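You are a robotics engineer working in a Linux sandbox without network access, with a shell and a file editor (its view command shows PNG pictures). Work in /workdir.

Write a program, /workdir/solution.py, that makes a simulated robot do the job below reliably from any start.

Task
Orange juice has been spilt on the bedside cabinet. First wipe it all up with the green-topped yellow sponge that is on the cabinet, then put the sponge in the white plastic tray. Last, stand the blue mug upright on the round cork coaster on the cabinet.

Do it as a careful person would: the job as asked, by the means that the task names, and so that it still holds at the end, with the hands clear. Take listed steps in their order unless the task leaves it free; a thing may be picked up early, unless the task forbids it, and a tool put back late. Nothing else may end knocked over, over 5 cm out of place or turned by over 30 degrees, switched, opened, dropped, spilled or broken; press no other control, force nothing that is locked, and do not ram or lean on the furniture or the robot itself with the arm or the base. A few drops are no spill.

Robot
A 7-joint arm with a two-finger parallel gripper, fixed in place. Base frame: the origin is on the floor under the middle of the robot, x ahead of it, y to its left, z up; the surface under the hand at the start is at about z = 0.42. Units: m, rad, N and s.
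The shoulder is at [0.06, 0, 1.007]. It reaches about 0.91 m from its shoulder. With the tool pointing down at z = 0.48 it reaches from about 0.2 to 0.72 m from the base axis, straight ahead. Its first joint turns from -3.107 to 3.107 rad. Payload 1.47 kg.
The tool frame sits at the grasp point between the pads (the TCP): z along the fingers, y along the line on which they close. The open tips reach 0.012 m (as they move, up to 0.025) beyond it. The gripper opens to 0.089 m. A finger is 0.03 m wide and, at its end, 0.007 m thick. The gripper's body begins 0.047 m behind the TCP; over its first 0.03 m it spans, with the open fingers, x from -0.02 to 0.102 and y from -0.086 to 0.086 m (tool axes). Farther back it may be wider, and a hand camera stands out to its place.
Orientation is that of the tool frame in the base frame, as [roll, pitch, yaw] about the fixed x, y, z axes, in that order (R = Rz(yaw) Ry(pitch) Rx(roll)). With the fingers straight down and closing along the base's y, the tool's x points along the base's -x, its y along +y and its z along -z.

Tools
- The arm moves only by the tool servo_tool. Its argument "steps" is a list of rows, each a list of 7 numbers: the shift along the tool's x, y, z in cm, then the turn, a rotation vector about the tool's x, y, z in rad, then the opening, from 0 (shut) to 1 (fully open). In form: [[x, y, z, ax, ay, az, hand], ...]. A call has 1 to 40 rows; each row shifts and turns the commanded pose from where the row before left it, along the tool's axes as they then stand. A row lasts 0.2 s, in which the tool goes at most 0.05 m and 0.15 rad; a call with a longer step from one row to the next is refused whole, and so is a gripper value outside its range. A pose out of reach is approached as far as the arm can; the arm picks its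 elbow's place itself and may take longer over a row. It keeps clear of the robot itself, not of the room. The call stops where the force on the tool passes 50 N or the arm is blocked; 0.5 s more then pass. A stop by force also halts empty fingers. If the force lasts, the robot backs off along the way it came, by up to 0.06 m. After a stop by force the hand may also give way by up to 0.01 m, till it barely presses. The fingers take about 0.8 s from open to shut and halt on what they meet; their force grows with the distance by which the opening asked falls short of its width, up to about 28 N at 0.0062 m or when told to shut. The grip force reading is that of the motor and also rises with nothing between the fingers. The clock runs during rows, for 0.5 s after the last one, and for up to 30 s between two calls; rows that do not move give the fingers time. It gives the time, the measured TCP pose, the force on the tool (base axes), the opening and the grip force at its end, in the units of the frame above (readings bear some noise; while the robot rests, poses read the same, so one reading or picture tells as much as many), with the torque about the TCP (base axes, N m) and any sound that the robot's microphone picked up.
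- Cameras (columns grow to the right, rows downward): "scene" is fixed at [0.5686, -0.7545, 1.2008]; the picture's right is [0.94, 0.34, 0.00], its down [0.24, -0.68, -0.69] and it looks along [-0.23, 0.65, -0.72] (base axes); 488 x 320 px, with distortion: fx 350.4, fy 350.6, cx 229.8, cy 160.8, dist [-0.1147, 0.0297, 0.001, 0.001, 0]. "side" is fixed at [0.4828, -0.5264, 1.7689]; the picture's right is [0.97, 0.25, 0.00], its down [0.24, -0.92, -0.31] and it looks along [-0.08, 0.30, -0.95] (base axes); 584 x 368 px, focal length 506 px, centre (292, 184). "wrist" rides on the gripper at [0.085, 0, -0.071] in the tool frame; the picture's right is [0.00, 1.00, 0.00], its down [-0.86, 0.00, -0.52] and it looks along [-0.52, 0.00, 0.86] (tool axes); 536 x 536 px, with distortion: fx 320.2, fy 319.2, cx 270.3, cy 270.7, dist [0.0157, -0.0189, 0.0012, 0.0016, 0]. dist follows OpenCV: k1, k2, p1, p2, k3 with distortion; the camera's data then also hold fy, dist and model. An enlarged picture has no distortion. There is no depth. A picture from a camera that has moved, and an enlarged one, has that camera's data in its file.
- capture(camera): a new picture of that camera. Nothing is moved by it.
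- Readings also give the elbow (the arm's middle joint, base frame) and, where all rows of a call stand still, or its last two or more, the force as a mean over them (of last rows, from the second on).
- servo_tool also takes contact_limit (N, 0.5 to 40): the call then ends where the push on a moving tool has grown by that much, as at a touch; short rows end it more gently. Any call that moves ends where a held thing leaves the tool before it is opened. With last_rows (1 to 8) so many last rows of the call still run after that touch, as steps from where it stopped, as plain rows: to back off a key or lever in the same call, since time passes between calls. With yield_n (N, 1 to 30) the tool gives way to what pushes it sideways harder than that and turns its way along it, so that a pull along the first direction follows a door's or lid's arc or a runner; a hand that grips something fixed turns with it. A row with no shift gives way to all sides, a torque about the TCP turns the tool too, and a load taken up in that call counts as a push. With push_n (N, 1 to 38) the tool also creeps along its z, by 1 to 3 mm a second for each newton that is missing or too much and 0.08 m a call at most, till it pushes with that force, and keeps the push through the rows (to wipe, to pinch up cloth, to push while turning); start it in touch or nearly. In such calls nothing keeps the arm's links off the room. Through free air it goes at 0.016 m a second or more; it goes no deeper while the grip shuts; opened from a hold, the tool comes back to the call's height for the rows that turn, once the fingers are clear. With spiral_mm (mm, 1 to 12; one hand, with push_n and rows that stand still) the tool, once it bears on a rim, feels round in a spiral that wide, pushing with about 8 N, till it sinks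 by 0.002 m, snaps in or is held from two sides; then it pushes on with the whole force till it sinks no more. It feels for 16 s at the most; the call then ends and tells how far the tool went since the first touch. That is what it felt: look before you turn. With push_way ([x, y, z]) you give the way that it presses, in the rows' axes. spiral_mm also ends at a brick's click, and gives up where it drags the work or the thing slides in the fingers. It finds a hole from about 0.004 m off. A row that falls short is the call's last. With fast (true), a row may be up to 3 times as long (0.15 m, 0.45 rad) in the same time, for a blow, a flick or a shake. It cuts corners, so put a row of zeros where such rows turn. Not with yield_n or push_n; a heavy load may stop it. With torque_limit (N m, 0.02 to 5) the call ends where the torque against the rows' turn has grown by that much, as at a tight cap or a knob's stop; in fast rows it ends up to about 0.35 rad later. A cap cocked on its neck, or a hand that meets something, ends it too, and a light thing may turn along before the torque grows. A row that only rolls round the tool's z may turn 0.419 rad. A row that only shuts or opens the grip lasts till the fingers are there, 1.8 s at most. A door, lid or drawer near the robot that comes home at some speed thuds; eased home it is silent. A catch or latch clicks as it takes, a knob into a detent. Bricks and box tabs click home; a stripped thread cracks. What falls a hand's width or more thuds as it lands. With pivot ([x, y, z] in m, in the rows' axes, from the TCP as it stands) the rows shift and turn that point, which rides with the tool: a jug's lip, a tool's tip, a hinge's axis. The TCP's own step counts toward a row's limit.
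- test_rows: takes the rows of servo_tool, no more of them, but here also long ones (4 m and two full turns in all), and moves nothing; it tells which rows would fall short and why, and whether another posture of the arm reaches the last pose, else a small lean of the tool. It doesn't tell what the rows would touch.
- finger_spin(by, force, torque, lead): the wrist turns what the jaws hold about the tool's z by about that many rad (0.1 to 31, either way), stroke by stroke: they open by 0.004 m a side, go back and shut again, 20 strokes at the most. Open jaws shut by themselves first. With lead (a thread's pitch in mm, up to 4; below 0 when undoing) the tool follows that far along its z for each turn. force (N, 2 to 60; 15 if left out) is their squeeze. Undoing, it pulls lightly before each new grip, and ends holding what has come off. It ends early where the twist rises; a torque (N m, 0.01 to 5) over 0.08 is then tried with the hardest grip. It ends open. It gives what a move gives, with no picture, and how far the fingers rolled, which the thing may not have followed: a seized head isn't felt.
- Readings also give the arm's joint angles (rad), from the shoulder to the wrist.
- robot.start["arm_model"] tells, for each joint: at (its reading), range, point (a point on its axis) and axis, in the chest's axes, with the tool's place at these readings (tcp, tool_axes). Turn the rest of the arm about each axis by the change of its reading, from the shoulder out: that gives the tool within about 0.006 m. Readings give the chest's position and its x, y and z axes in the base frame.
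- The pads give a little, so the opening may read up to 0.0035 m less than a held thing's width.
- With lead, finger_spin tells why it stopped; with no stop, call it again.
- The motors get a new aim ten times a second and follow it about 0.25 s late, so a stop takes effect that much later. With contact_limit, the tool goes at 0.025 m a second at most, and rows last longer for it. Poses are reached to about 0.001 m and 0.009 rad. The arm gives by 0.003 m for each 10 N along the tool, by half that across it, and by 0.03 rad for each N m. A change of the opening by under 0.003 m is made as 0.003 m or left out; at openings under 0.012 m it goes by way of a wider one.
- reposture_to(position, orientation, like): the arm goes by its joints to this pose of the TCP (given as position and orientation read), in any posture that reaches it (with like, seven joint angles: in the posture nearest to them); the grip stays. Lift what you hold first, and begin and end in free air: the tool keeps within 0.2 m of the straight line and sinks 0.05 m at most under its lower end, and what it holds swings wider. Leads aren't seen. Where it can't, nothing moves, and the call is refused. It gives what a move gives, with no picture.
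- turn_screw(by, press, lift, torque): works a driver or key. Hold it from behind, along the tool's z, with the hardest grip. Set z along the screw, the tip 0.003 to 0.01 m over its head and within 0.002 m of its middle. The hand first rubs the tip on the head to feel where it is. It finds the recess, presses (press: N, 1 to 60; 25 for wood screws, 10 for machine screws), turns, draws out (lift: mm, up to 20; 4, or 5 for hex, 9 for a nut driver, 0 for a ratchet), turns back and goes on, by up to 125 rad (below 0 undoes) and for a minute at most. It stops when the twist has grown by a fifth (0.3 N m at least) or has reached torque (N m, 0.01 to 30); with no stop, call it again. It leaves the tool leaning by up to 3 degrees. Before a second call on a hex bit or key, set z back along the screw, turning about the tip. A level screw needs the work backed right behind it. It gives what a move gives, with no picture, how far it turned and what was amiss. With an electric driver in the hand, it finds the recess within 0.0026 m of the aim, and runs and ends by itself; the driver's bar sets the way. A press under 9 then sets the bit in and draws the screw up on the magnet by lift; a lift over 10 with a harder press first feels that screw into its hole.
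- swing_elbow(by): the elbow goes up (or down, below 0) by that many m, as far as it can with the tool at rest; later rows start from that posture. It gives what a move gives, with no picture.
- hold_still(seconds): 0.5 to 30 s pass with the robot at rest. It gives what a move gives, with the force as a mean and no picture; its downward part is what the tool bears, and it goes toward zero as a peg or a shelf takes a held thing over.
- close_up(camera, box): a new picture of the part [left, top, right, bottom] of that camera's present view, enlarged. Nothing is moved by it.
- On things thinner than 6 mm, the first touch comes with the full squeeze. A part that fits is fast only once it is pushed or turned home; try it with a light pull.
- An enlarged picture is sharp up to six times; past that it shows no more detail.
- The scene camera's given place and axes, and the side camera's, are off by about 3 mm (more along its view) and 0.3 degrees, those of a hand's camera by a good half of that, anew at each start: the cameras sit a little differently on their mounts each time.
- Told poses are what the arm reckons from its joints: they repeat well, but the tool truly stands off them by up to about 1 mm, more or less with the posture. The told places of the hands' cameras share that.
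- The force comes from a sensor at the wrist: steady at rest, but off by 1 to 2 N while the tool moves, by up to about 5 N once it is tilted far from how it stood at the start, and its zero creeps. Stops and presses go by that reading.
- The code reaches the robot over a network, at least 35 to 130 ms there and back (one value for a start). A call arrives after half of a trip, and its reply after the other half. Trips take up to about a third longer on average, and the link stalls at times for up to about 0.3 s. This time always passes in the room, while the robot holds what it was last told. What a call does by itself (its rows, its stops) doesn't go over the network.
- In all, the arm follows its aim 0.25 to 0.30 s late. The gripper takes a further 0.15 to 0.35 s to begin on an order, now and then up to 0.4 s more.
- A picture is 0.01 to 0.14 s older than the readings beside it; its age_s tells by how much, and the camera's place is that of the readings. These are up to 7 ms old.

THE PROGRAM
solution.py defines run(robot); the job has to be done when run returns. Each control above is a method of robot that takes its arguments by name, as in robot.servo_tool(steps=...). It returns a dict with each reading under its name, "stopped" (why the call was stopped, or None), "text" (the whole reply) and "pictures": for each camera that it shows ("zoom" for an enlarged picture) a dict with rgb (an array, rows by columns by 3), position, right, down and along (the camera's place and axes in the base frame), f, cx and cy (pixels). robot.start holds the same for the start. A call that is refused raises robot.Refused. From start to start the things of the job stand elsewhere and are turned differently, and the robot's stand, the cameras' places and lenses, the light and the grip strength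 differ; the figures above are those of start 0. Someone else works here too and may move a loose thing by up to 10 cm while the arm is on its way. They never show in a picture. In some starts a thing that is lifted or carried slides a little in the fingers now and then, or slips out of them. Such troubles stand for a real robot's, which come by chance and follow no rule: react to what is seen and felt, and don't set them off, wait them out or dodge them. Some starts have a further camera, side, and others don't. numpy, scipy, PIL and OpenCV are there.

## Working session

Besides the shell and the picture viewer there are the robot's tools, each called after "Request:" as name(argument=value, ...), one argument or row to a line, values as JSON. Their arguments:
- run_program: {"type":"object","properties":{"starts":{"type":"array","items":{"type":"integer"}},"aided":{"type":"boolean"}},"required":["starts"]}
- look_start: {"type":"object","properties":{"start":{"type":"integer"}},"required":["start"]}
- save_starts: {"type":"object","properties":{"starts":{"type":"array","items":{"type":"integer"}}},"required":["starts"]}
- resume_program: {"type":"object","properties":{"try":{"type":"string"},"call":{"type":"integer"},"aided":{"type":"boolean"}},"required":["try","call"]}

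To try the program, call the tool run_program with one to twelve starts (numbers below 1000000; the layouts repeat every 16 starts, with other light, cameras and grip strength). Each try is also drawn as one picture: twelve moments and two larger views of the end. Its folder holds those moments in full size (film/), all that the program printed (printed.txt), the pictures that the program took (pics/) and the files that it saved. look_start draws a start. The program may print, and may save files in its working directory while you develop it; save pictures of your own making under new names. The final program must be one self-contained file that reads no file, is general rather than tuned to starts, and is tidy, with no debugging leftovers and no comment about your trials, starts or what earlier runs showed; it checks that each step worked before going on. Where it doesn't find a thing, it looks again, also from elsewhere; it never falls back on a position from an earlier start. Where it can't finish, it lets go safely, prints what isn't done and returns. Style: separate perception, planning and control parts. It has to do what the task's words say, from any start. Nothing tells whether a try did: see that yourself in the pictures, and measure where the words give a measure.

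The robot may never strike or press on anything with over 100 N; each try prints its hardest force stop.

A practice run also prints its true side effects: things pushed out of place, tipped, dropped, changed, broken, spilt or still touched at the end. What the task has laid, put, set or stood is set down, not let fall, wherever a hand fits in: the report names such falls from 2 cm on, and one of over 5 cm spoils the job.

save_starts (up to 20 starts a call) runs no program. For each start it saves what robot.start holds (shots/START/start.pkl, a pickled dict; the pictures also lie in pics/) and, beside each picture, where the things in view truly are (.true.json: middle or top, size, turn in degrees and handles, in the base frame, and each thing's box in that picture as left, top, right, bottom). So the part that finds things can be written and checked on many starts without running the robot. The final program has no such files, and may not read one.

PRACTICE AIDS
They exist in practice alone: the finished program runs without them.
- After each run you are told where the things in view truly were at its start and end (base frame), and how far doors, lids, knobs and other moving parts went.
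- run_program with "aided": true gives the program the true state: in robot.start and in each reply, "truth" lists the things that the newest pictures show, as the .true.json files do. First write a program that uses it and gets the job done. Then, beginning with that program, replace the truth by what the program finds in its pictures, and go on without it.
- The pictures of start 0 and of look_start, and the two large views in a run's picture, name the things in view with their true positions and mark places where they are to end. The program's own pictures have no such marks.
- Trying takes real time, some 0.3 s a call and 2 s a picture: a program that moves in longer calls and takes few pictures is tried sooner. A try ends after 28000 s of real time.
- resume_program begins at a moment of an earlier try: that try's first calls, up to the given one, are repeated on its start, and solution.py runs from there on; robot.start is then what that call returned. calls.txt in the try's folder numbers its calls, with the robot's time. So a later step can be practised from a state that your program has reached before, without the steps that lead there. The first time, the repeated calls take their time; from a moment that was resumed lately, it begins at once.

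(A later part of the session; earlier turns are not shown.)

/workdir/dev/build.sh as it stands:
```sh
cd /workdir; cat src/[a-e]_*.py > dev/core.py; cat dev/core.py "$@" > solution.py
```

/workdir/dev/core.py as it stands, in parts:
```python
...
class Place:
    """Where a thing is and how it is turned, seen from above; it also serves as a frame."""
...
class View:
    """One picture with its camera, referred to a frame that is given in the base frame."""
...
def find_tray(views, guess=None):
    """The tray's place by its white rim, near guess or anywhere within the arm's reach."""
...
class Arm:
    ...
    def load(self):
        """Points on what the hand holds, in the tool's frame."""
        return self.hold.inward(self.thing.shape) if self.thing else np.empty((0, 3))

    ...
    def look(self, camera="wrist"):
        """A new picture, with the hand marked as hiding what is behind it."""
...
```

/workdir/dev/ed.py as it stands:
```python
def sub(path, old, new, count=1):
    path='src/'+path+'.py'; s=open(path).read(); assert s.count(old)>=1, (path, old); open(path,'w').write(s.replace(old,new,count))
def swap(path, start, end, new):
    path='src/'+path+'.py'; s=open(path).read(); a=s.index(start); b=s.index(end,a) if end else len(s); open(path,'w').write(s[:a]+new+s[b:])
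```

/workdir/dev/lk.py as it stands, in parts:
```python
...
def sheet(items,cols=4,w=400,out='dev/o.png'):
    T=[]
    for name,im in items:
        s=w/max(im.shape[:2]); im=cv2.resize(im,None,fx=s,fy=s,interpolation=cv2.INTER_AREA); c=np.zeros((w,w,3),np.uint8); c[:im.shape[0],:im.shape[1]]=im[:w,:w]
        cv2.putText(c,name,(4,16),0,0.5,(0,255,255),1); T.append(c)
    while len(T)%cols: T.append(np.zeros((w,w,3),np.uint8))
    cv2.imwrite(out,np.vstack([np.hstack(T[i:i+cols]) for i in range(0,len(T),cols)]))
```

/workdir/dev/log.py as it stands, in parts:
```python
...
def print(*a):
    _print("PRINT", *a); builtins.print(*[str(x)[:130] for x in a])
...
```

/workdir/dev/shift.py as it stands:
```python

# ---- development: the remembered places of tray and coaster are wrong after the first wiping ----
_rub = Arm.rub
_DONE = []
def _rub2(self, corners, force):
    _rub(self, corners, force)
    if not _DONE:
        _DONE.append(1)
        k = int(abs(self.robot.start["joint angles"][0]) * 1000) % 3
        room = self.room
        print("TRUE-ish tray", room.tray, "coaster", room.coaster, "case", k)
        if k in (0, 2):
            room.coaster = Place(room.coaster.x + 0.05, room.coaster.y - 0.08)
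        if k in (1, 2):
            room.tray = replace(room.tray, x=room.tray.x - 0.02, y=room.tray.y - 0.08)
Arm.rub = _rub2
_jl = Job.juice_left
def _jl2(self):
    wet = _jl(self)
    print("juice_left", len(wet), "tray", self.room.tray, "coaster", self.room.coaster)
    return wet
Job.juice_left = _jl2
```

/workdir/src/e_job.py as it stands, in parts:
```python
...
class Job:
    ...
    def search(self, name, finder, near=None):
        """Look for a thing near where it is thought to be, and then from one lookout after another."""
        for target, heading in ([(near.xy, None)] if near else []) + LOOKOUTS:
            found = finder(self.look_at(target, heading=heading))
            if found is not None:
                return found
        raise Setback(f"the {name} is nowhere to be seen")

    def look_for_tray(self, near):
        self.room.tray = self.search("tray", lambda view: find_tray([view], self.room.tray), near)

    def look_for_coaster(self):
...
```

```bash
cd /workdir && cat dev/lk.py && ls runs/033_start0 runs/033_start0/pics runs/033_start5/pics && grep -n -i capture runs/033_start0/calls.txt | head -40
```

```text
import sys,glob,pickle; sys.path.insert(0,'dev')
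from geo import *; from core import *
def poseof(st,cab):
    return Pose.of(cab.inward(st['position']),about_z(-cab.yaw)@Rotation.from_euler('xyz',st['orientation']).as_matrix())
class Look:
    def __init__(s,run,rec):
        s.run=run; s.n,s.who,p,s.truth,s.st,c=rec[:6]; s.hold=Pose(*rec[6]) if len(rec)>6 and rec[6] else None
        s.cab=Place(*c); s.cam=list(p)[0]; s.pic=p[s.cam]; s.pose=poseof(s.st,s.cab)
    @property
    def view(s):
        v=View(s.pic,s.cab); op=min(s.st['opening'],FULL_OPENING)
        for side in (-1,1): v.hide(s.pose.outward(finger_shape(op, side) * (1.3, 1.0, 1.0) + (0, 0, 0.003)))
        if s.cam!='wrist': v.hide(s.pose.outward(HAND_BODY))
        return v
    def thing(s,name):
        c=[t for t in s.truth or [] if t['name']==name]
        return ([t for t in c if 'centre' in t] or c or [None])[0]
    def true(s,name):
        t=s.thing(name)
        if t is None: return None
        c=np.array(t.get('centre') or t.get('top')); yaw=np.radians(t.get('yaw') or 0)
        if name=='mug': c=c-0.019*np.array([*unit(yaw),0])
        p=s.cab.inward(c); return Place(p[0],p[1],wrap(yaw-s.cab.yaw)),p[2]
    def img(s,g=0.7): return (255*(np.asarray(s.pic['rgb'])/255)**g).astype(np.uint8)[:,:,::-1].copy()
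def looks(pat):
    for d in sorted(glob.glob(f'runs/{pat}')):
        if os.path.exists(d+'/looks.pkl'):
            for rec in pickle.load(open(d+'/looks.pkl','rb')): yield Look(d[5:],rec)
def dots(im,v,P,col=(0,0,255),r=2):
    for u in v.project(P): cv2.circle(im,(int(u[0]),int(u[1])),r,col,-1)
    return im
def sheet(items,cols=4,w=400,out='dev/o.png'):
    T=[]
    for name,im in items:
        s=w/max(im.shape[:2]); im=cv2.resize(im,None,fx=s,fy=s,interpolation=cv2.INTER_AREA); c=np.zeros((w,w,3),np.uint8); c[:im.shape[0],:im.shape[1]]=im[:w,:w]
        cv2.putText(c,name,(4,16),0,0.5,(0,255,255),1); T.append(c)
    while len(T)%cols: T.append(np.zeros((w,w,3),np.uint8))
    cv2.imwrite(out,np.vstack([np.hstack(T[i:i+cols]) for i in range(0,len(T),cols)]))
runs/033_start0:
calls.txt
film
film.png
pics
printed.txt
solution.py

runs/033_start0/pics:
000_scene.json
000_scene.png
000_side.json
000_side.png
000_wrist.json
000_wrist.png
001_scene.json
001_scene.png
002_wrist.json
002_wrist.png
003_side.json
003_side.png
012_wrist.json
012_wrist.png
013_wrist.json
013_wrist.png
016_wrist.json
016_wrist.png
020_wrist.json
020_wrist.png
023_wrist.json
023_wrist.png
054_wrist.json
054_wrist.png
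062_scene.json
062_scene.png
065_wrist.json
065_wrist.png
079_wrist.json
079_wrist.png
080_scene.json
080_scene.png
086_wrist.json
086_wrist.png
089_wrist.json
089_wrist.png
092_wrist.json
092_wrist.png
095_wrist.json
095_wrist.png
098_wrist.json
098_wrist.png
108_wrist.json
108_wrist.png
109_wrist.json
109_wrist.png
114_wrist.json
114_wrist.png
116_wrist.json
116_wrist.png
119_wrist.json
119_wrist.png
122_wrist.json
122_wrist.png
128_wrist.json
128_wrist.png

runs/033_start5/pics:
000_scene.json
000_scene.png
000_side.json
000_side.png
000_wrist.json
000_wrist.png
001_scene.json
001_scene.png
002_wrist.json
002_wrist.png
003_side.json
003_side.png
011_wrist.json
011_wrist.png
012_wrist.json
012_wrist.png
015_wrist.json
015_wrist.png
020_wrist.json
020_wrist.png
023_wrist.json
023_wrist.png
052_wrist.json
052_wrist.png
058_wrist.json
058_wrist.png
063_wrist.json
063_wrist.png
064_scene.json
064_scene.png
070_wrist.json
070_wrist.png
075_wrist.json
075_wrist.png
077_wrist.json
077_wrist.png
087_scene.json
087_scene.png
091_wrist.json
091_wrist.png
108_wrist.json
108_wrist.png
109_scene.json
109_scene.png
113_wrist.json
113_wrist.png
119_wrist.json
119_wrist.png
121_wrist.json
121_wrist.png
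125_wrist.json
125_wrist.png
127_wrist.json
127_wrist.png
135_wrist.json
135_wrist.png
136_wrist.json
136_wrist.png
140_wrist.json
140_wrist.png
142_wrist.json
142_wrist.png
144_wrist.json
144_wrist.png
148_wrist.json
148_wrist.png
156_wrist.json
156_wrist.png
1:1 0.1 s capture
2:2 0.1 s capture
3:3 0.2 s capture
10:10 11.6 s capture
11:11 11.9 s capture
14:14 15.9 s capture
17:17 20.5 s capture
19:19 24.0 s capture
40:40 96.0 s capture
47:47 107.0 s capture
50:50 111.3 s capture
61:61 133.2 s capture
62:62 133.3 s capture
67:67 140.7 s capture
70:70 145.6 s capture
72:72 148.3 s capture
75:75 154.3 s capture
77:77 158.6 s capture
86:86 174.1 s capture
87:87 174.9 s capture
91:91 180.7 s capture
93:93 185.2 s capture
95:95 188.3 s capture
98:98 192.0 s capture
103:103 201.8 s capture
```

```bash
cd /workdir && cat > dev/t33.py <<'EOF'
from lk import *
def im(p): return (255*(cv2.imread(p)/255)**0.7).astype(np.uint8)
items=[]
for r,names in (('033_start0',['062_scene','065_wrist','079_wrist']),('033_start5',['058_wrist','063_wrist','087_scene','091_wrist','108_wrist'])):
    for n in names: items.append((r[4:]+' '+n,im(f'runs/{r}/pics/{n}.png')))
sheet(items,4,400)
EOF
PYTHONPATH=dev python3 dev/t33.py
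```

```text
Traceback (most recent call last):
  File "/workdir/dev/t33.py", line 1, in <module>
    from lk import *
  File "/workdir/dev/lk.py", line 2, in <module>
    from geo import *; from core import *
    ^^^^^^^^^^^^^^^^^
  File "/workdir/dev/geo.py", line 1, in <module>
    import numpy as np, cv2, json
ModuleNotFoundError: No module named 'cv2'
```

View /workdir/dev/o.png

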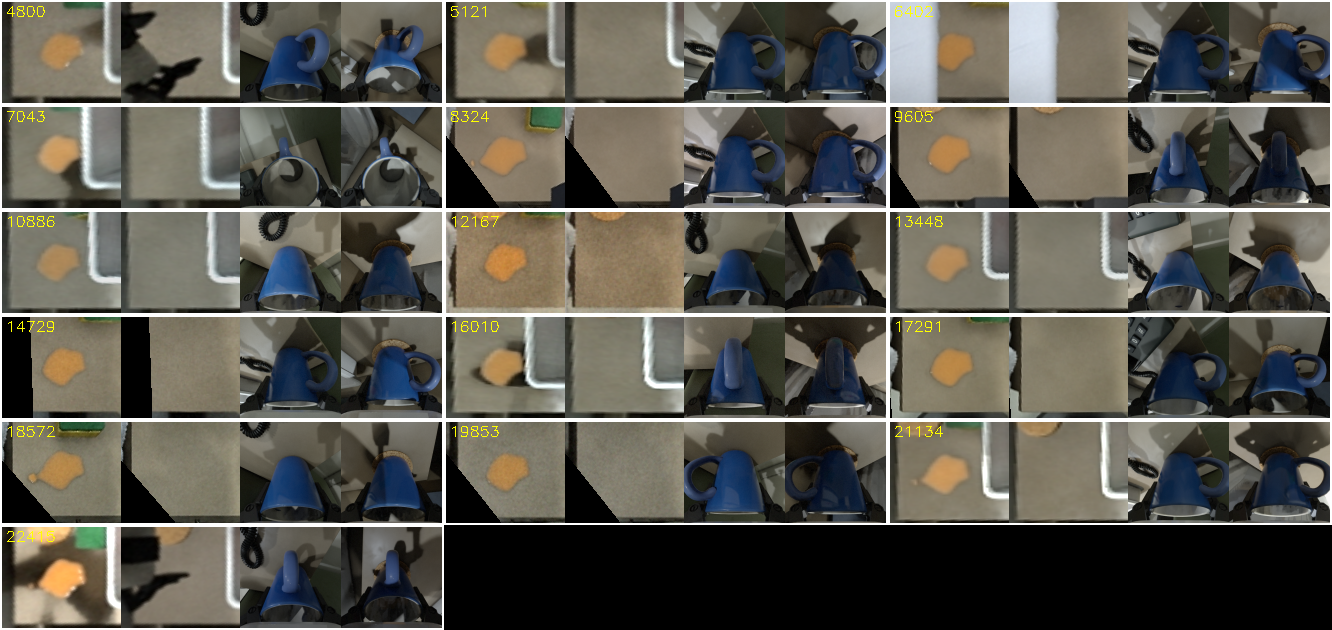

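```bash
cd /workdir && echo $PYTHONPATH; python3 dev/t33.py && echo ok
```

```text
ok
```

View /workdir/dev/o.png

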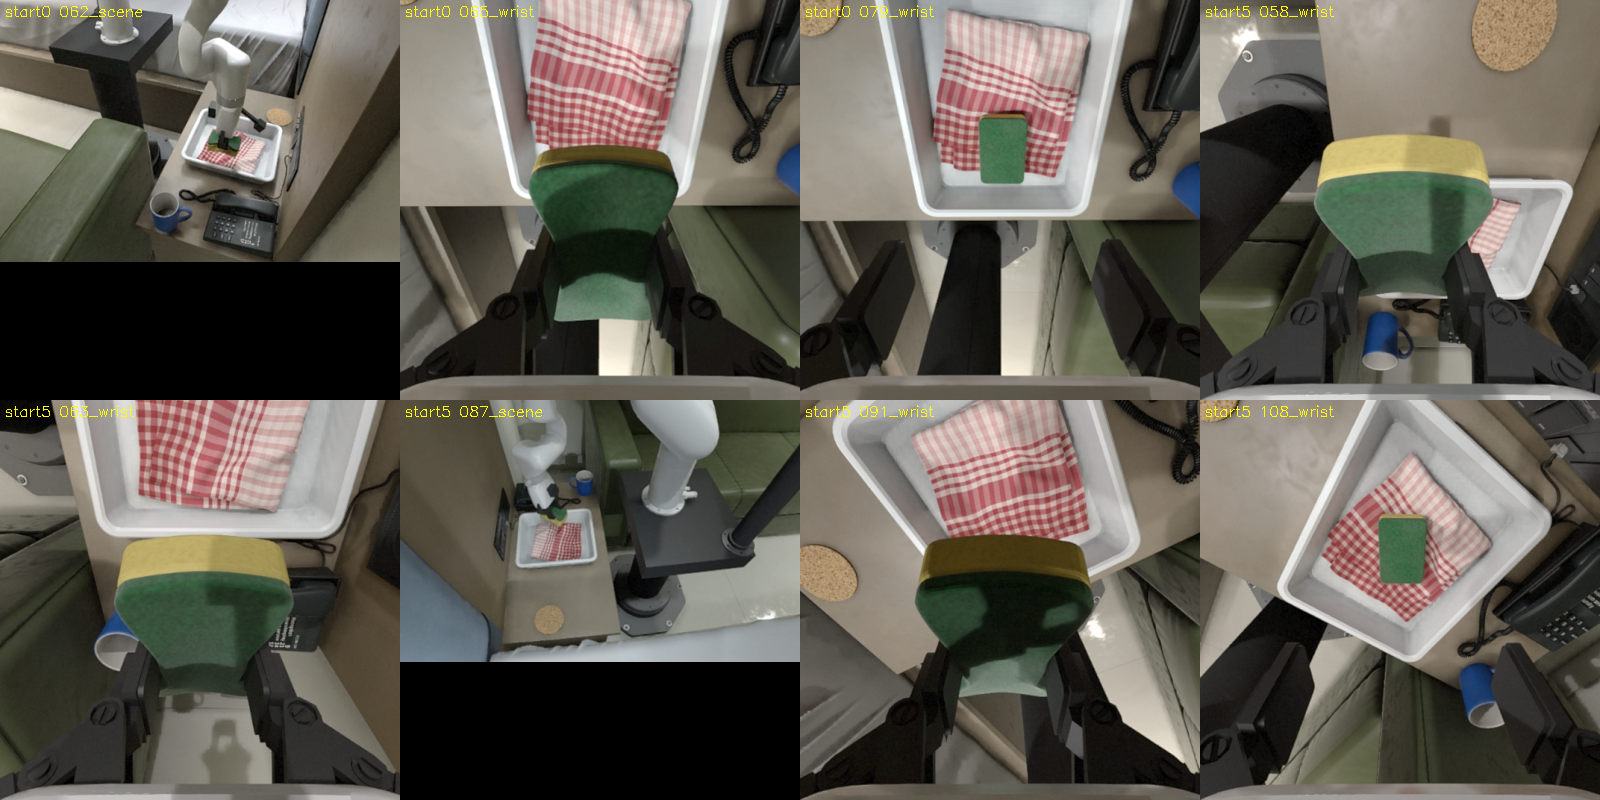

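```bash
cd /workdir && cat runs/033_start5/pics/063_wrist.json | head -c 700; echo; for s in 3 10 12 14; do ls runs/033_start$s/pics | grep png | tr '\n' ' ' | sed 's/.png//g'; echo; done
cat > dev/t34.py <<'EOF'
from lk import *
import json,re
def pic(r,n):
    d=json.load(open(f'runs/{r}/pics/{n}.json')); d['rgb']=cv2.imread(f'runs/{r}/pics/{n}.png')[:,:,::-1]; return d
for r,tray,yaw in (('033_start0',(0.5,-0.09),0),('033_start3',(0.523,0.396),45),('033_start5',(0.4,-0.09),0),('033_start10',(0.45,-0.09),0),('033_start12',(0.5,-0.09),0),('033_start14',(0.45,-0.09),0)):
    fr=Place(*tray,np.radians(yaw)); names=sorted(os.path.basename(p)[:-4] for p in glob.glob(f'runs/{r}/pics/*.png'))
    for i,n in enumerate(names):
        if 'scene' in n and 40<int(n[:3])<105:
            for w in (names[i-1],names[i+1]):
                out=[]
                for vs in ([w],[n],[w,n]):
                    t=find_tray([View(pic(r,x),fr) for x in vs],Place(-0.02,-0.08))
                    out.append(None if t is None else np.round([t.x*1000,t.y*1000,np.degrees(t.yaw)]).astype(int).tolist())
                print(r,w,n,'wrist/scene/both',out)
EOF
python3 dev/t34.py
```

```text
{"position": [0.376, -0.1294, 0.7813], "right": [1.0, 0.0068, 0.0042], "down": [0.0036, -0.856, 0.5169], "along": [0.007, -0.5169, -0.856], "f": 320.2, "cx": 270.3, "cy": 270.7, "fy": 319.2, "dist": [0.0157, -0.0189, 0.0012, 0.0016, 0], "model": "radial", "age_s": 0.042}
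000_scene 000_side 000_wrist 001_scene 002_wrist 003_side 011_wrist 012_wrist 015_wrist 019_wrist 022_wrist 053_wrist 058_wrist 059_scene 065_wrist 070_wrist 075_wrist 081_scene 092_wrist 093_scene 098_wrist 112_wrist 114_wrist 117_wrist 120_wrist 130_wrist 131_wrist 132_scene 135_wrist 138_wrist 141_wrist 143_wrist 146_wrist 160_wrist 
000_scene 000_side 000_wrist 001_scene 002_wrist 003_side 011_wrist 012_wrist 015_wrist 025_wrist 027_wrist 066_wrist 072_wrist 073_scene 079_wrist 082_wrist 089_scene 100_wrist 101_scene 106_wrist 115_wrist 117_wrist 120_wrist 130_wrist 131_scene 136_wrist 143_wrist 150_wrist 157_wrist 167_wrist 187_scene 190_wrist 192_wrist 197_wrist 204_wrist 212_wrist 235_scene 239_wrist 243_wrist 250_wrist 256_wrist 260_wrist 261_scene 266_wrist 272_wrist 274_wrist 278_wrist 280_wrist 282_wrist 283_wrist 285_wrist 287_wrist 289_wrist 293_wrist 300_wrist 
000_scene 000_side 000_wrist 001_scene 002_wrist 003_side 019_wrist 020_wrist 023_wrist 027_wrist 030_wrist 062_wrist 069_scene 072_wrist 086_wrist 087_scene 091_wrist 095_wrist 097_wrist 101_wrist 103_wrist 111_wrist 112_wrist 120_wrist 123_wrist 125_wrist 128_wrist 134_wrist 
000_scene 000_side 000_wrist 001_scene 002_wrist 003_side 019_wrist 020_wrist 024_wrist 028_wrist 031_wrist 060_wrist 067_scene 070_wrist 084_wrist 085_scene 089_wrist 099_wrist 101_wrist 105_wrist 107_wrist 117_wrist 118_wrist 121_wrist 123_wrist 126_wrist 129_wrist 135_wrist 
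033_start0 054_wrist 062_scene wrist/scene/both [None, [-7, 0, 0], [-5, 3, -1]]
033_start0 065_wrist 062_scene wrist/scene/both [[-57, 3, 0], [-7, 0, 0], [-7, 0, 0]]
033_start0 079_wrist 080_scene wrist/scene/both [[-5, 3, 0], [-7, 3, 0], [-8, 3, 0]]
033_start0 086_wrist 080_scene wrist/scene/both [None, [-7, 3, 0], [-7, 0, 0]]
033_start3 058_wrist 059_scene wrist/scene/both [[0, 0, -1], [-5, -4, 0], [-2, -2, 0]]
033_start3 065_wrist 059_scene wrist/scene/both [[0, 2, 2], [-5, -4, 0], [-2, -5, 0]]
033_start3 075_wrist 081_scene wrist/scene/both [[0, 3, -1], [-5, -5, 0], [-2, -5, 0]]
033_start3 092_wrist 081_scene wrist/scene/both [[-2, 0, 0], [-5, -5, 0], [-2, -5, 0]]
033_start3 092_wrist 093_scene wrist/scene/both [[-2, 0, 0], [-5, -4, 0], [-2, -5, 0]]
033_start3 098_wrist 093_scene wrist/scene/both [None, [-5, -4, 0], [-5, -4, 0]]
033_start5 063_wrist 064_scene wrist/scene/both [[0, 2, 0], [5, 0, 0], [3, 0, -1]]
033_start5 070_wrist 064_scene wrist/scene/both [[-12, 5, -1], [5, 0, 0], [3, 2, 0]]
033_start5 077_wrist 087_scene wrist/scene/both [[-2, 5, 1], [5, 0, 0], [0, 3, 1]]
033_start5 091_wrist 087_scene wrist/scene/both [[0, 3, 0], [5, 0, 0], [3, 0, 0]]
033_start10 072_wrist 073_scene wrist/scene/both [[0, 4, 1], [0, 0, 0], [0, -1, 0]]
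033_start10 079_wrist 073_scene wrist/scene/both [[-80, 8, 0], [0, 0, 0], [0, 2, -1]]
033_start10 082_wrist 089_scene wrist/scene/both [None, [0, 0, 0], [0, 2, 0]]
033_start10 100_wrist 089_scene wrist/scene/both [[3, 3, 0], [0, 0, 0], [0, 0, 0]]
033_start10 100_wrist 101_scene wrist/scene/both [[3, 3, 0], [0, 0, 0], [0, 0, 0]]
033_start10 106_wrist 101_scene wrist/scene/both [None, [0, 0, 0], [0, 0, 0]]
033_start12 062_wrist 069_scene wrist/scene/both [None, [-5, 0, 0], [-5, 3, -1]]
033_start12 072_wrist 069_scene wrist/scene/both [[-65, 3, 0], [-5, 0, 0], [-5, 0, 0]]
033_start12 086_wrist 087_scene wrist/scene/both [[-8, 3, 0], [-5, 0, 0], [-5, 0, 0]]
033_start12 091_wrist 087_scene wrist/scene/both [None, [-5, 0, 0], [-5, 0, 0]]
033_start14 060_wrist 067_scene wrist/scene/both [[-3, 6, 0], [10, 5, 0], [8, 5, 0]]
033_start14 070_wrist 067_scene wrist/scene/both [[-5, 0, 0], [10, 5, 0], [7, 3, 0]]
033_start14 084_wrist 085_scene wrist/scene/both [[-5, 0, 0], [10, 5, 0], [-3, 3, 0]]
033_start14 089_wrist 085_scene wrist/scene/both [None, [10, 5, 0], [10, 5, 0]]
```

```bash
cd /workdir && python3 - <<'EOF'
import sys; sys.path.insert(0,'dev')
from ed import *
sub('e_job','''        self.room.tray = self.search("tray", lambda view: find_tray([view], self.room.tray), near)
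''','''        """The hand's camera may have only a part of the tray in sight, so the room's camera looks too."""
        arm, room = self.arm, self.room
        room.tray = self.search("tray", lambda view: find_tray([view, arm.look("scene")], room.tray), near)
''')
EOF
sh dev/build.sh dev/shift.py && python3 -c "import solution" && grep -n "look_for_tray" src/e_job.py
```

```text
45:    def look_for_tray(self, near):
222:            self.look_for_tray(self.room.tray)
239:                self.look_for_tray(tray or room.tray)
289:        self.look_for_tray(room.tray)
```

Request:
run_program(
  starts=[0,5,12,7],
  aided=true,
)

```text
start 0: the program ran to its end; ended at 203 s after 104 calls; force stops 0; side effects: none; picture: runs/034_start0/film.png
truly, at the start (base frame, m): sponge middle [0.53, 0.1, 0.436]; white plastic tray middle [0.5, -0.09, 0.45], turned -90.0 degrees; mug middle [0.398, -0.405, 0.467], turned 13.0 degrees; coaster top [0.635, 0.146, 0.426], turned 97.0 degrees; room light switch middle [0.687, 0.0, 0.553], turned to 7.0 degrees (shut -7.0, open 7.0); sofa light switch middle [0.687, -0.025, 0.553], turned to 7.0 degrees (shut -7.0, open 7.0); bed light switch middle [0.687, -0.051, 0.553], turned to 7.0 degrees (shut -7.0, open 7.0); reading light switch middle [0.687, -0.076, 0.553], turned to -7.0 degrees (shut -7.0, open 7.0); coaster middle [0.635, 0.146, 0.423], turned 97.0 degrees; fan switch middle [0.687, -0.102, 0.553], turned to -7.0 degrees (shut -7.0, open 7.0); checked cloth middle [0.506, -0.096, 0.429], its own corners [[0.418, 0.008, 0.427], [0.409, -0.011, 0.429], [0.461, 0.008, 0.426], [0.453, 0.014, 0.432]], 26% lying open; telephone line plug middle [0.686, -0.134, 0.523], turned -90.0 degrees
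truly, at the end (base frame, m): sponge middle [0.49, -0.089, 0.444]; white plastic tray middle [0.5, -0.09, 0.45], turned -90.0 degrees; mug middle [0.618, 0.155, 0.473], turned 149.0 degrees; coaster top [0.635, 0.146, 0.426], turned 96.0 degrees; room light switch middle [0.687, 0.0, 0.553], turned to 7.0 degrees (shut -7.0, open 7.0); sofa light switch middle [0.687, -0.025, 0.553], turned to 7.0 degrees (shut -7.0, open 7.0); bed light switch middle [0.687, -0.051, 0.553], turned to 7.0 degrees (shut -7.0, open 7.0); coaster middle [0.635, 0.146, 0.423], turned 96.0 degrees; reading light switch middle [0.687, -0.076, 0.553], turned to -7.0 degrees (shut -7.0, open 7.0); fan switch middle [0.687, -0.102, 0.553], turned to -7.0 degrees (shut -7.0, open 7.0); checked cloth middle [0.506, -0.096, 0.429], its own corners [[0.418, 0.009, 0.427], [0.408, -0.011, 0.428], [0.461, 0.008, 0.426], [0.453, 0.014, 0.432]], 26% lying open
truly, parts that move: room light switch turns from -7 (shut) to 7 (open) degrees: 7 at the start, 7 to 7 on the way, 7 at the end; sofa light switch turns from -7 (shut) to 7 (open) degrees: 7 at the start, 7 to 7 on the way, 7 at the end; bed light switch turns from -7 (shut) to 7 (open) degrees: 7 at the start, 7 to 7 on the way, 7 at the end; reading light switch turns from -7 (shut) to 7 (open) degrees: -7 at the start, -7 to -7 on the way, -7 at the end; fan switch turns from -7 (shut) to 7 (open) degrees: -7 at the start, -7 to -7 on the way, -7 at the end; star key slides from 0 (shut) to 2 (open) mm: -0 at the start, -0 to -0 on the way, -0 at the end; four key slides from 0 (shut) to 2 (open) mm: -0 at the start, -0 to -0 on the way, -0 at the end; one key slides from 0 (shut) to 2 (open) mm: -0 at the start, -0 to -0 on the way, -0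 at the end
TRUE-ish tray Place(x=np.float64(0.003), y=np.float64(-0.007), yaw=0.0) coaster Place(x=np.float64(0.13720000000000002), y=np.float64(0.224), yaw=0.0) case 2
juice_left 0 tray Place(x=np.float64(-0.017), y=np.float64(-0.08700000000000001), yaw=0.0) coaster Place(x=np.float64(0.18720000000000003), y=np.float64(0.14400000000000002), yaw=0.0)
Done: the juice is wiped up, the sponge is in the tray and the mug stands on the coaster.

start 5: the program ran to its end; ended at 233 s after 118 calls; force stops 0; side effects: none; picture: runs/034_start5/film.png
truly, at the start (base frame, m): sponge middle [0.43, 0.1, 0.436]; white plastic tray middle [0.4, -0.09, 0.45], turned -90.0 degrees; mug middle [0.277, -0.383, 0.467], turned -9.0 degrees; coaster top [0.437, 0.221, 0.426], turned -86.0 degrees; room light switch middle [0.587, 0.0, 0.553], turned to 7.0 degrees (shut -7.0, open 7.0); sofa light switch middle [0.587, -0.026, 0.553], turned to 7.0 degrees (shut -7.0, open 7.0); bed light switch middle [0.587, -0.051, 0.553], turned to 7.0 degrees (shut -7.0, open 7.0); reading light switch middle [0.587, -0.077, 0.553], turned to -7.0 degrees (shut -7.0, open 7.0); fan switch middle [0.587, -0.102, 0.553], turned to -7.0 degrees (shut -7.0, open 7.0); coaster middle [0.437, 0.221, 0.423], turned -86.0 degrees; telephone line plug middle [0.586, -0.134, 0.523], turned -90.0 degrees; checked cloth middle [0.406, -0.096, 0.429], its own corners [[0.318, 0.008, 0.427], [0.309, -0.011, 0.429], [0.361, 0.008, 0.426], [0.353, 0.014, 0.432]], 26% lying open; telephone line cord middle [0.555, -0.217, 0.435]
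truly, at the end (base frame, m): sponge middle [0.403, -0.09, 0.444]; white plastic tray middle [0.4, -0.09, 0.45], turned -90.0 degrees; mug middle [0.455, 0.217, 0.473], turned -19.0 degrees; coaster top [0.437, 0.221, 0.426], turned -86.0 degrees; room light switch middle [0.587, 0.0, 0.553], turned to 7.0 degrees (shut -7.0, open 7.0); coaster middle [0.437, 0.221, 0.423], turned -86.0 degrees; sofa light switch middle [0.587, -0.026, 0.553], turned to 7.0 degrees (shut -7.0, open 7.0); bed light switch middle [0.587, -0.051, 0.553], turned to 7.0 degrees (shut -7.0, open 7.0); reading light switch middle [0.587, -0.077, 0.553], turned to -7.0 degrees (shut -7.0, open 7.0); fan switch middle [0.587, -0.102, 0.553], turned to -7.0 degrees (shut -7.0, open 7.0); checked cloth middle [0.407, -0.096, 0.428], its own corners [[0.318, 0.009, 0.427], [0.309, -0.011, 0.428], [0.362, 0.008, 0.426], [0.353, 0.014, 0.432]], 26% lying open
truly, parts that move: room light switch turns from -7 (shut) to 7 (open) degrees: 7 at the start, 7 to 7 on the way, 7 at the end; sofa light switch turns from -7 (shut) to 7 (open) degrees: 7 at the start, 7 to 7 on the way, 7 at the end; bed light switch turns from -7 (shut) to 7 (open) degrees: 7 at the start, 7 to 7 on the way, 7 at the end; reading light switch turns from -7 (shut) to 7 (open) degrees: -7 at the start, -7 to -7 on the way, -7 at the end; fan switch turns from -7 (shut) to 7 (open) degrees: -7 at the start, -7 to -7 on the way, -7 at the end; lower bedside drawer slides from 0 (shut) to 260 (open) mm: 0 at the start, 0 to 0 on the way, 0 at the end; zero key slides from 0 (shut) to 2 (open) mm: -0 at the start, -0 to -0 on the way, -0 at the end; hash key slides from 0 (shut) to 2 (open) mm: -0 at the start, -0 to -0 on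 the way, -0 at the end
TRUE-ish tray Place(x=np.float64(0.002), y=np.float64(-0.007), yaw=0.0) coaster Place(x=np.float64(0.04), y=np.float64(0.3), yaw=0.0) case 2
juice_left 1420 tray Place(x=np.float64(-0.018000000000000002), y=np.float64(-0.08700000000000001), yaw=0.0) coaster Place(x=np.float64(0.09), y=np.float64(0.21999999999999997), yaw=0.0)
juice_left 0 tray Place(x=np.float64(0.006999999999999999), y=np.float64(-0.01200000000000001), yaw=-0.017453292519943295) coaster Place(x=np.float64(0.0408), y=np.float64(0.29919999999999997), yaw=0.0)
Done: the juice is wiped up, the sponge is in the tray and the mug stands on the coaster.

start 12: the program ran to its end; ended at 323 s after 162 calls; force stops 0; side effects: none; picture: runs/034_start12/film.png
truly, at the start (base frame, m): sponge middle [0.505, 0.148, 0.436]; white plastic tray middle [0.5, -0.09, 0.45], turned -90.0 degrees; mug middle [0.355, -0.411, 0.467], turned 176.0 degrees; coaster top [0.63, 0.195, 0.426], turned 128.0 degrees; coiled handset cord middle [0.464, -0.297, 0.43]; star key middle [0.523, -0.363, 0.45], slid to -0.0 (shut 0.0, open 0.002); checked cloth middle [0.506, -0.096, 0.429], its own corners [[0.418, 0.008, 0.427], [0.409, -0.011, 0.429], [0.461, 0.008, 0.426], [0.453, 0.014, 0.432]], 26% lying open; seven key middle [0.539, -0.362, 0.451], slid to -0.0 (shut 0.0, open 0.002); zero key middle [0.524, -0.381, 0.45], slid to -0.0 (shut 0.0, open 0.002); telephone handset middle [0.588, -0.313, 0.466], turned -88.0 degrees; eight key middle [0.539, -0.38, 0.451], slid to -0.0 (shut 0.0, open 0.002); four key middle [0.554, -0.362, 0.453], slid to -0.0 (shut 0.0, open 0.002); hash key middle [0.524, -0.398, 0.45], slid to -0.0 (shut 0.0, open 0.002); five key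 middle [0.555, -0.38, 0.453], slid to -0.0 (shut 0.0, open 0.002); nine key middle [0.54, -0.398, 0.451], slid to -0.0 (shut 0.0, open 0.002); one key middle [0.57, -0.361, 0.455], slid to -0.0 (shut 0.0, open 0.002)
truly, at the end (base frame, m): sponge middle [0.499, -0.089, 0.444]; white plastic tray middle [0.5, -0.09, 0.45], turned -90.0 degrees; mug middle [0.643, 0.206, 0.473], turned 39.0 degrees; coaster top [0.631, 0.195, 0.426], turned 128.0 degrees; room light switch middle [0.687, 0.0, 0.553], turned to 7.0 degrees (shut -7.0, open 7.0); sofa light switch middle [0.687, -0.026, 0.553], turned to 7.0 degrees (shut -7.0, open 7.0); bed light switch middle [0.687, -0.051, 0.553], turned to 7.0 degrees (shut -7.0, open 7.0); reading light switch middle [0.687, -0.077, 0.553], turned to -7.0 degrees (shut -7.0, open 7.0); fan switch middle [0.687, -0.102, 0.553], turned to -7.0 degrees (shut -7.0, open 7.0); coaster middle [0.631, 0.195, 0.423], turned 128.0 degrees; checked cloth middle [0.506, -0.096, 0.429], its own corners [[0.418, 0.008, 0.427], [0.409, -0.011, 0.428], [0.461, 0.008, 0.426], [0.453, 0.014, 0.432]], 26% lying open; telephone line cord middle [0.655, -0.217, 0.435]
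truly, parts that move: star key slides from 0 (shut) to 2 (open) mm: -0 at the start, -0 to -0 on the way, -0 at the end; seven key slides from 0 (shut) to 2 (open) mm: -0 at the start, -0 to -0 on the way, -0 at the end; zero key slides from 0 (shut) to 2 (open) mm: -0 at the start, -0 to -0 on the way, -0 at the end; eight key slides from 0 (shut) to 2 (open) mm: -0 at the start, -0 to -0 on the way, -0 at the end; four key slides from 0 (shut) to 2 (open) mm: -0 at the start, -0 to -0 on the way, -0 at the end; hash key slides from 0 (shut) to 2 (open) mm: -0 at the start, -0 to -0 on the way, -0 at the end; five key slides from 0 (shut) to 2 (open) mm: -0 at the start, -0 to -0 on the way, -0 at the end; nine key slides from 0 (shut) to 2 (open) mm: -0 at the start, -0 to -0 on the way, -0 at the end
TRUE-ish tray Place(x=np.float64(0.003), y=np.float64(-0.005), yaw=0.0) coaster Place(x=np.float64(0.1312), y=np.float64(0.27480000000000004), yaw=0.0) case 2
juice_left 0 tray Place(x=np.float64(-0.017), y=np.float64(-0.085), yaw=0.0) coaster Place(x=np.float64(0.18120000000000003), y=np.float64(0.19480000000000003), yaw=0.0)
Setback: the mug is not where it was
Done: the juice is wiped up, the sponge is in the tray and the mug stands on the coaster.

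start 7: the program ran to its end; ended at 215 s after 115 calls; force stops 0; side effects: none; picture: runs/034_start7/film.png
truly, at the start (base frame, m): sponge middle [0.53, 0.1, 0.436]; white plastic tray middle [0.5, -0.09, 0.45], turned -90.0 degrees; mug middle [0.362, -0.408, 0.467], turned -164.0 degrees; coaster top [0.541, 0.218, 0.426], turned 86.0 degrees; room light switch middle [0.687, 0.0, 0.553], turned to 7.0 degrees (shut -7.0, open 7.0); sofa light switch middle [0.687, -0.026, 0.553], turned to 7.0 degrees (shut -7.0, open 7.0); bed light switch middle [0.687, -0.051, 0.553], turned to 7.0 degrees (shut -7.0, open 7.0); reading light switch middle [0.687, -0.077, 0.553], turned to -7.0 degrees (shut -7.0, open 7.0); fan switch middle [0.687, -0.102, 0.553], turned to -7.0 degrees (shut -7.0, open 7.0); telephone line plug middle [0.686, -0.134, 0.523], turned -90.0 degrees; checked cloth middle [0.506, -0.096, 0.429], its own corners [[0.418, 0.008, 0.427], [0.409, -0.011, 0.429], [0.461, 0.008, 0.426], [0.453, 0.014, 0.432]], 26% lying open; coaster middle [0.541, 0.218, 0.423], turned 86.0 degrees
truly, at the end (base frame, m): sponge middle [0.495, -0.079, 0.444]; white plastic tray middle [0.5, -0.09, 0.45], turned -90.0 degrees; mug middle [0.529, 0.224, 0.473], turned 161.0 degrees; coaster top [0.541, 0.218, 0.426], turned 86.0 degrees; room light switch middle [0.687, 0.0, 0.553], turned to 7.0 degrees (shut -7.0, open 7.0); coaster middle [0.541, 0.218, 0.423], turned 86.0 degrees; sofa light switch middle [0.687, -0.026, 0.553], turned to 7.0 degrees (shut -7.0, open 7.0); bed light switch middle [0.687, -0.051, 0.553], turned to 7.0 degrees (shut -7.0, open 7.0); reading light switch middle [0.687, -0.077, 0.553], turned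 to -7.0 degrees (shut -7.0, open 7.0); fan switch middle [0.687, -0.102, 0.553], turned to -7.0 degrees (shut -7.0, open 7.0); checked cloth middle [0.506, -0.096, 0.429], its own corners [[0.418, 0.009, 0.427], [0.408, -0.011, 0.428], [0.461, 0.008, 0.426], [0.452, 0.014, 0.433]], 26% lying open
truly, parts that move: room light switch turns from -7 (shut) to 7 (open) degrees: 7 at the start, 7 to 7 on the way, 7 at the end; sofa light switch turns from -7 (shut) to 7 (open) degrees: 7 at the start, 7 to 7 on the way, 7 at the end; bed light switch turns from -7 (shut) to 7 (open) degrees: 7 at the start, 7 to 7 on the way, 7 at the end; reading light switch turns from -7 (shut) to 7 (open) degrees: -7 at the start, -7 to -7 on the way, -7 at the end; fan switch turns from -7 (shut) to 7 (open) degrees: -7 at the start, -7 to -7 on the way, -7 at the end; upper bedside drawer slides from 0 (shut) to 260 (open) mm: 0 at the start, 0 to 0 on the way, 0 at the end; lower bedside drawer slides from 0 (shut) to 260 (open) mm: 0 at the start, 0 to 0 on the way, 0 at the end; eight key slides from 0 (shut) to 2 (open) mm: -0 at the start, -0 to -0 on the way, -0 at the end
TRUE-ish tray Place(x=np.float64(0.0), y=np.float64(-0.005), yaw=0.0) coaster Place(x=np.float64(0.042800000000000005), y=np.float64(0.302), yaw=0.0) case 2
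juice_left 194 tray Place(x=np.float64(-0.02), y=np.float64(-0.085), yaw=0.0) coaster Place(x=np.float64(0.09280000000000001), y=np.float64(0.22199999999999998), yaw=0.0)
juice_left 0 tray Place(x=np.float64(-0.0029995430854691738), y=np.float64(-5.2357219311850534e-05), yaw=0.017453292519943295) coaster Place(x=np.float64(0.0412), y=np.float64(0.302), yaw=0.0)
Done: the juice is wiped up, the sponge is in the tray and the mug stands on the coaster.
```

```bash
cd /workdir && cat > dev/t33.py <<'EOF'
from lk import *
def im(p): return (255*(cv2.imread(p)/255)**0.7).astype(np.uint8)
r='034_start12'
names=sorted(os.path.basename(p)[:-4] for p in glob.glob(f'runs/{r}/pics/*.png'))
print(names)
names=[n for n in names if int(n[:3])>=86][:16]
sheet([(n,im(f'runs/{r}/pics/{n}.png')) for n in names],6,280)
EOF
python3 dev/t33.py; sed -n 60,125p runs/034_start12/calls.txt | tr '\n' ';'
```

```text
['000_scene', '000_side', '000_wrist', '001_scene', '002_wrist', '003_side', '019_wrist', '020_wrist', '023_wrist', '027_wrist', '030_wrist', '062_wrist', '069_scene', '072_wrist', '073_scene', '086_wrist', '087_scene', '092_wrist', '096_wrist', '098_wrist', '106_wrist', '107_scene', '108_scene', '113_wrist', '121_wrist', '128_wrist', '135_wrist', '142_wrist', '143_scene', '147_wrist', '154_wrist', '156_wrist', '160_wrist', '162_wrist', '170_wrist', '171_wrist', '178_wrist', '181_wrist', '183_wrist', '186_wrist', '193_wrist']
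60 145.3 s servo_tool;61 146.5 s servo_tool;62 148.5 s servo_tool;63 152.0 s servo_tool;64 154.3 s servo_tool;65 156.4 s servo_tool;66 156.5 s capture;67 156.7 s capture;68 159.0 s servo_tool;69 161.1 s servo_tool;70 163.2 s servo_tool;71 164.7 s servo_tool;72 164.8 s capture;73 168.0 s servo_tool;74 169.5 s servo_tool;75 169.6 s capture;76 172.4 s servo_tool;77 172.5 s capture;78 175.7 s servo_tool;79 178.1 s servo_tool;80 180.2 s servo_tool;81 182.2 s servo_tool;82 184.3 s servo_tool;83 185.8 s servo_tool;84 185.9 s capture;85 186.1 s capture;86 186.3 s capture;87 188.6 s servo_tool;88 190.7 s servo_tool;89 192.8 s servo_tool;90 194.1 s servo_tool;91 194.2 s capture;92 196.6 s servo_tool;93 198.7 s servo_tool;94 199.8 s reposture_to;95 201.9 s servo_tool;96 204.0 s servo_tool;97 205.5 s servo_tool;98 205.6 s capture;99 207.9 s servo_tool;100 210.0 s servo_tool;101 212.1 s servo_tool;102 214.2 s servo_tool;103 215.9 s servo_tool;104 216.0 s capture;105 218.4 s servo_tool;106 220.5 s servo_tool;107 222.6 s servo_tool;108 224.6 s servo_tool;109 226.1 s servo_tool;110 226.2 s capture;111 234.2 s servo_tool;112 236.3 s servo_tool;113 238.4 s servo_tool;114 239.5 s reposture_to;115 241.0 s servo_tool;116 241.1 s capture;117 241.3 s capture;118 243.6 s servo_tool;119 245.7 s servo_tool;120 247.8 s servo_tool;121 247.9 s capture;122 251.1 s servo_tool;123 253.2 s servo_tool;124 255.3 s servo_tool;125 257.4 s servo_tool;
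```

View /workdir/dev/o.png

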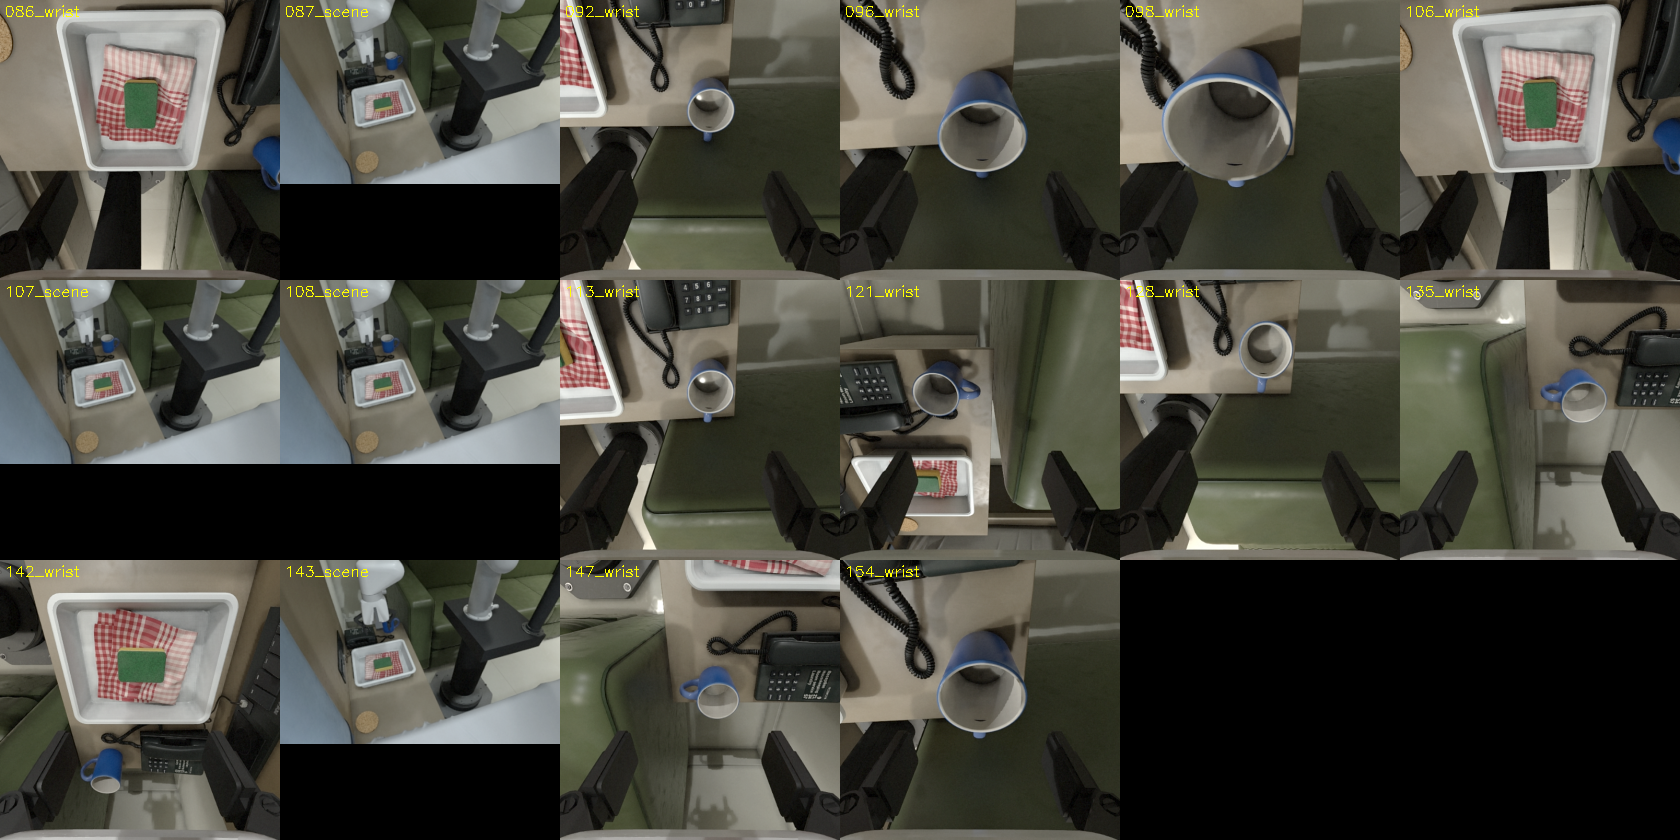

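```bash
cd /workdir && sh dev/build.sh && python3 -c "import solution" && cp solution.py dev/sol_035.py && rm -rf dev/src_035 && cp -r src dev/src_035 && diff dev/sol_031.py solution.py; awk 'length>120' solution.py | wc -l; grep -n -i -E "truth|open\(|debug|development|pickle" solution.py; md5sum solution.py; python3 -c "
s=[30000+1297*i for i in range(16)]; print(s,sorted(x%16 for x in s))"; ls runs | sed 's/.*start//' | sort -n | uniq | tr '\n' ' '
```

```text
1137c1137,1139
<         self.room.tray = self.search("tray", lambda view: find_tray([view], self.room.tray), near)
---
>         """The hand's camera may have only a part of the tray in sight, so the room's camera looks too."""
>         arm, room = self.arm, self.room
>         room.tray = self.search("tray", lambda view: find_tray([view, arm.look("scene")], room.tray), near)
1152a1155
>         arm = self.arm
1154,1155c1157,1159
<         if self.arm.thing:
<             view.hide(self.arm.pose.outward(self.arm.hold.inward(MUG_BODY * (1.08, 1.08, 1.0))))
---
>         if arm.thing:
>             load = arm.hold.inward(MUG_BODY * (1.08, 1.08, 1.0)) if arm.thing is MUG else arm.load * 1.2
>             view.hide(arm.pose.outward(load))
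1307a1312,1315
>         if len(wet):  # the tray or the coaster, if it has been moved, can pass for juice
>             self.look_for_tray(self.room.tray)
>             self.room.coaster = self.look_for_coaster()
>             wet = self.juice_left()
0
0d4e858dacd01b0f91337c058feac142  solution.py
[30000, 31297, 32594, 33891, 35188, 36485, 37782, 39079, 40376, 41673, 42970, 44267, 45564, 46861, 48158, 49455] [0, 1, 2, 3, 4, 5, 6, 7, 8, 9, 10, 11, 12, 13, 14, 15]
0 1 2 3 4 5 6 7 8 9 10 11 12 13 14 15 17 21 28 100 105 107 108 109 112 4800 5121 6402 7043 8324 9605 10886 12167 13448 14729 16010 17291 18572 19853 21134 22415 
```

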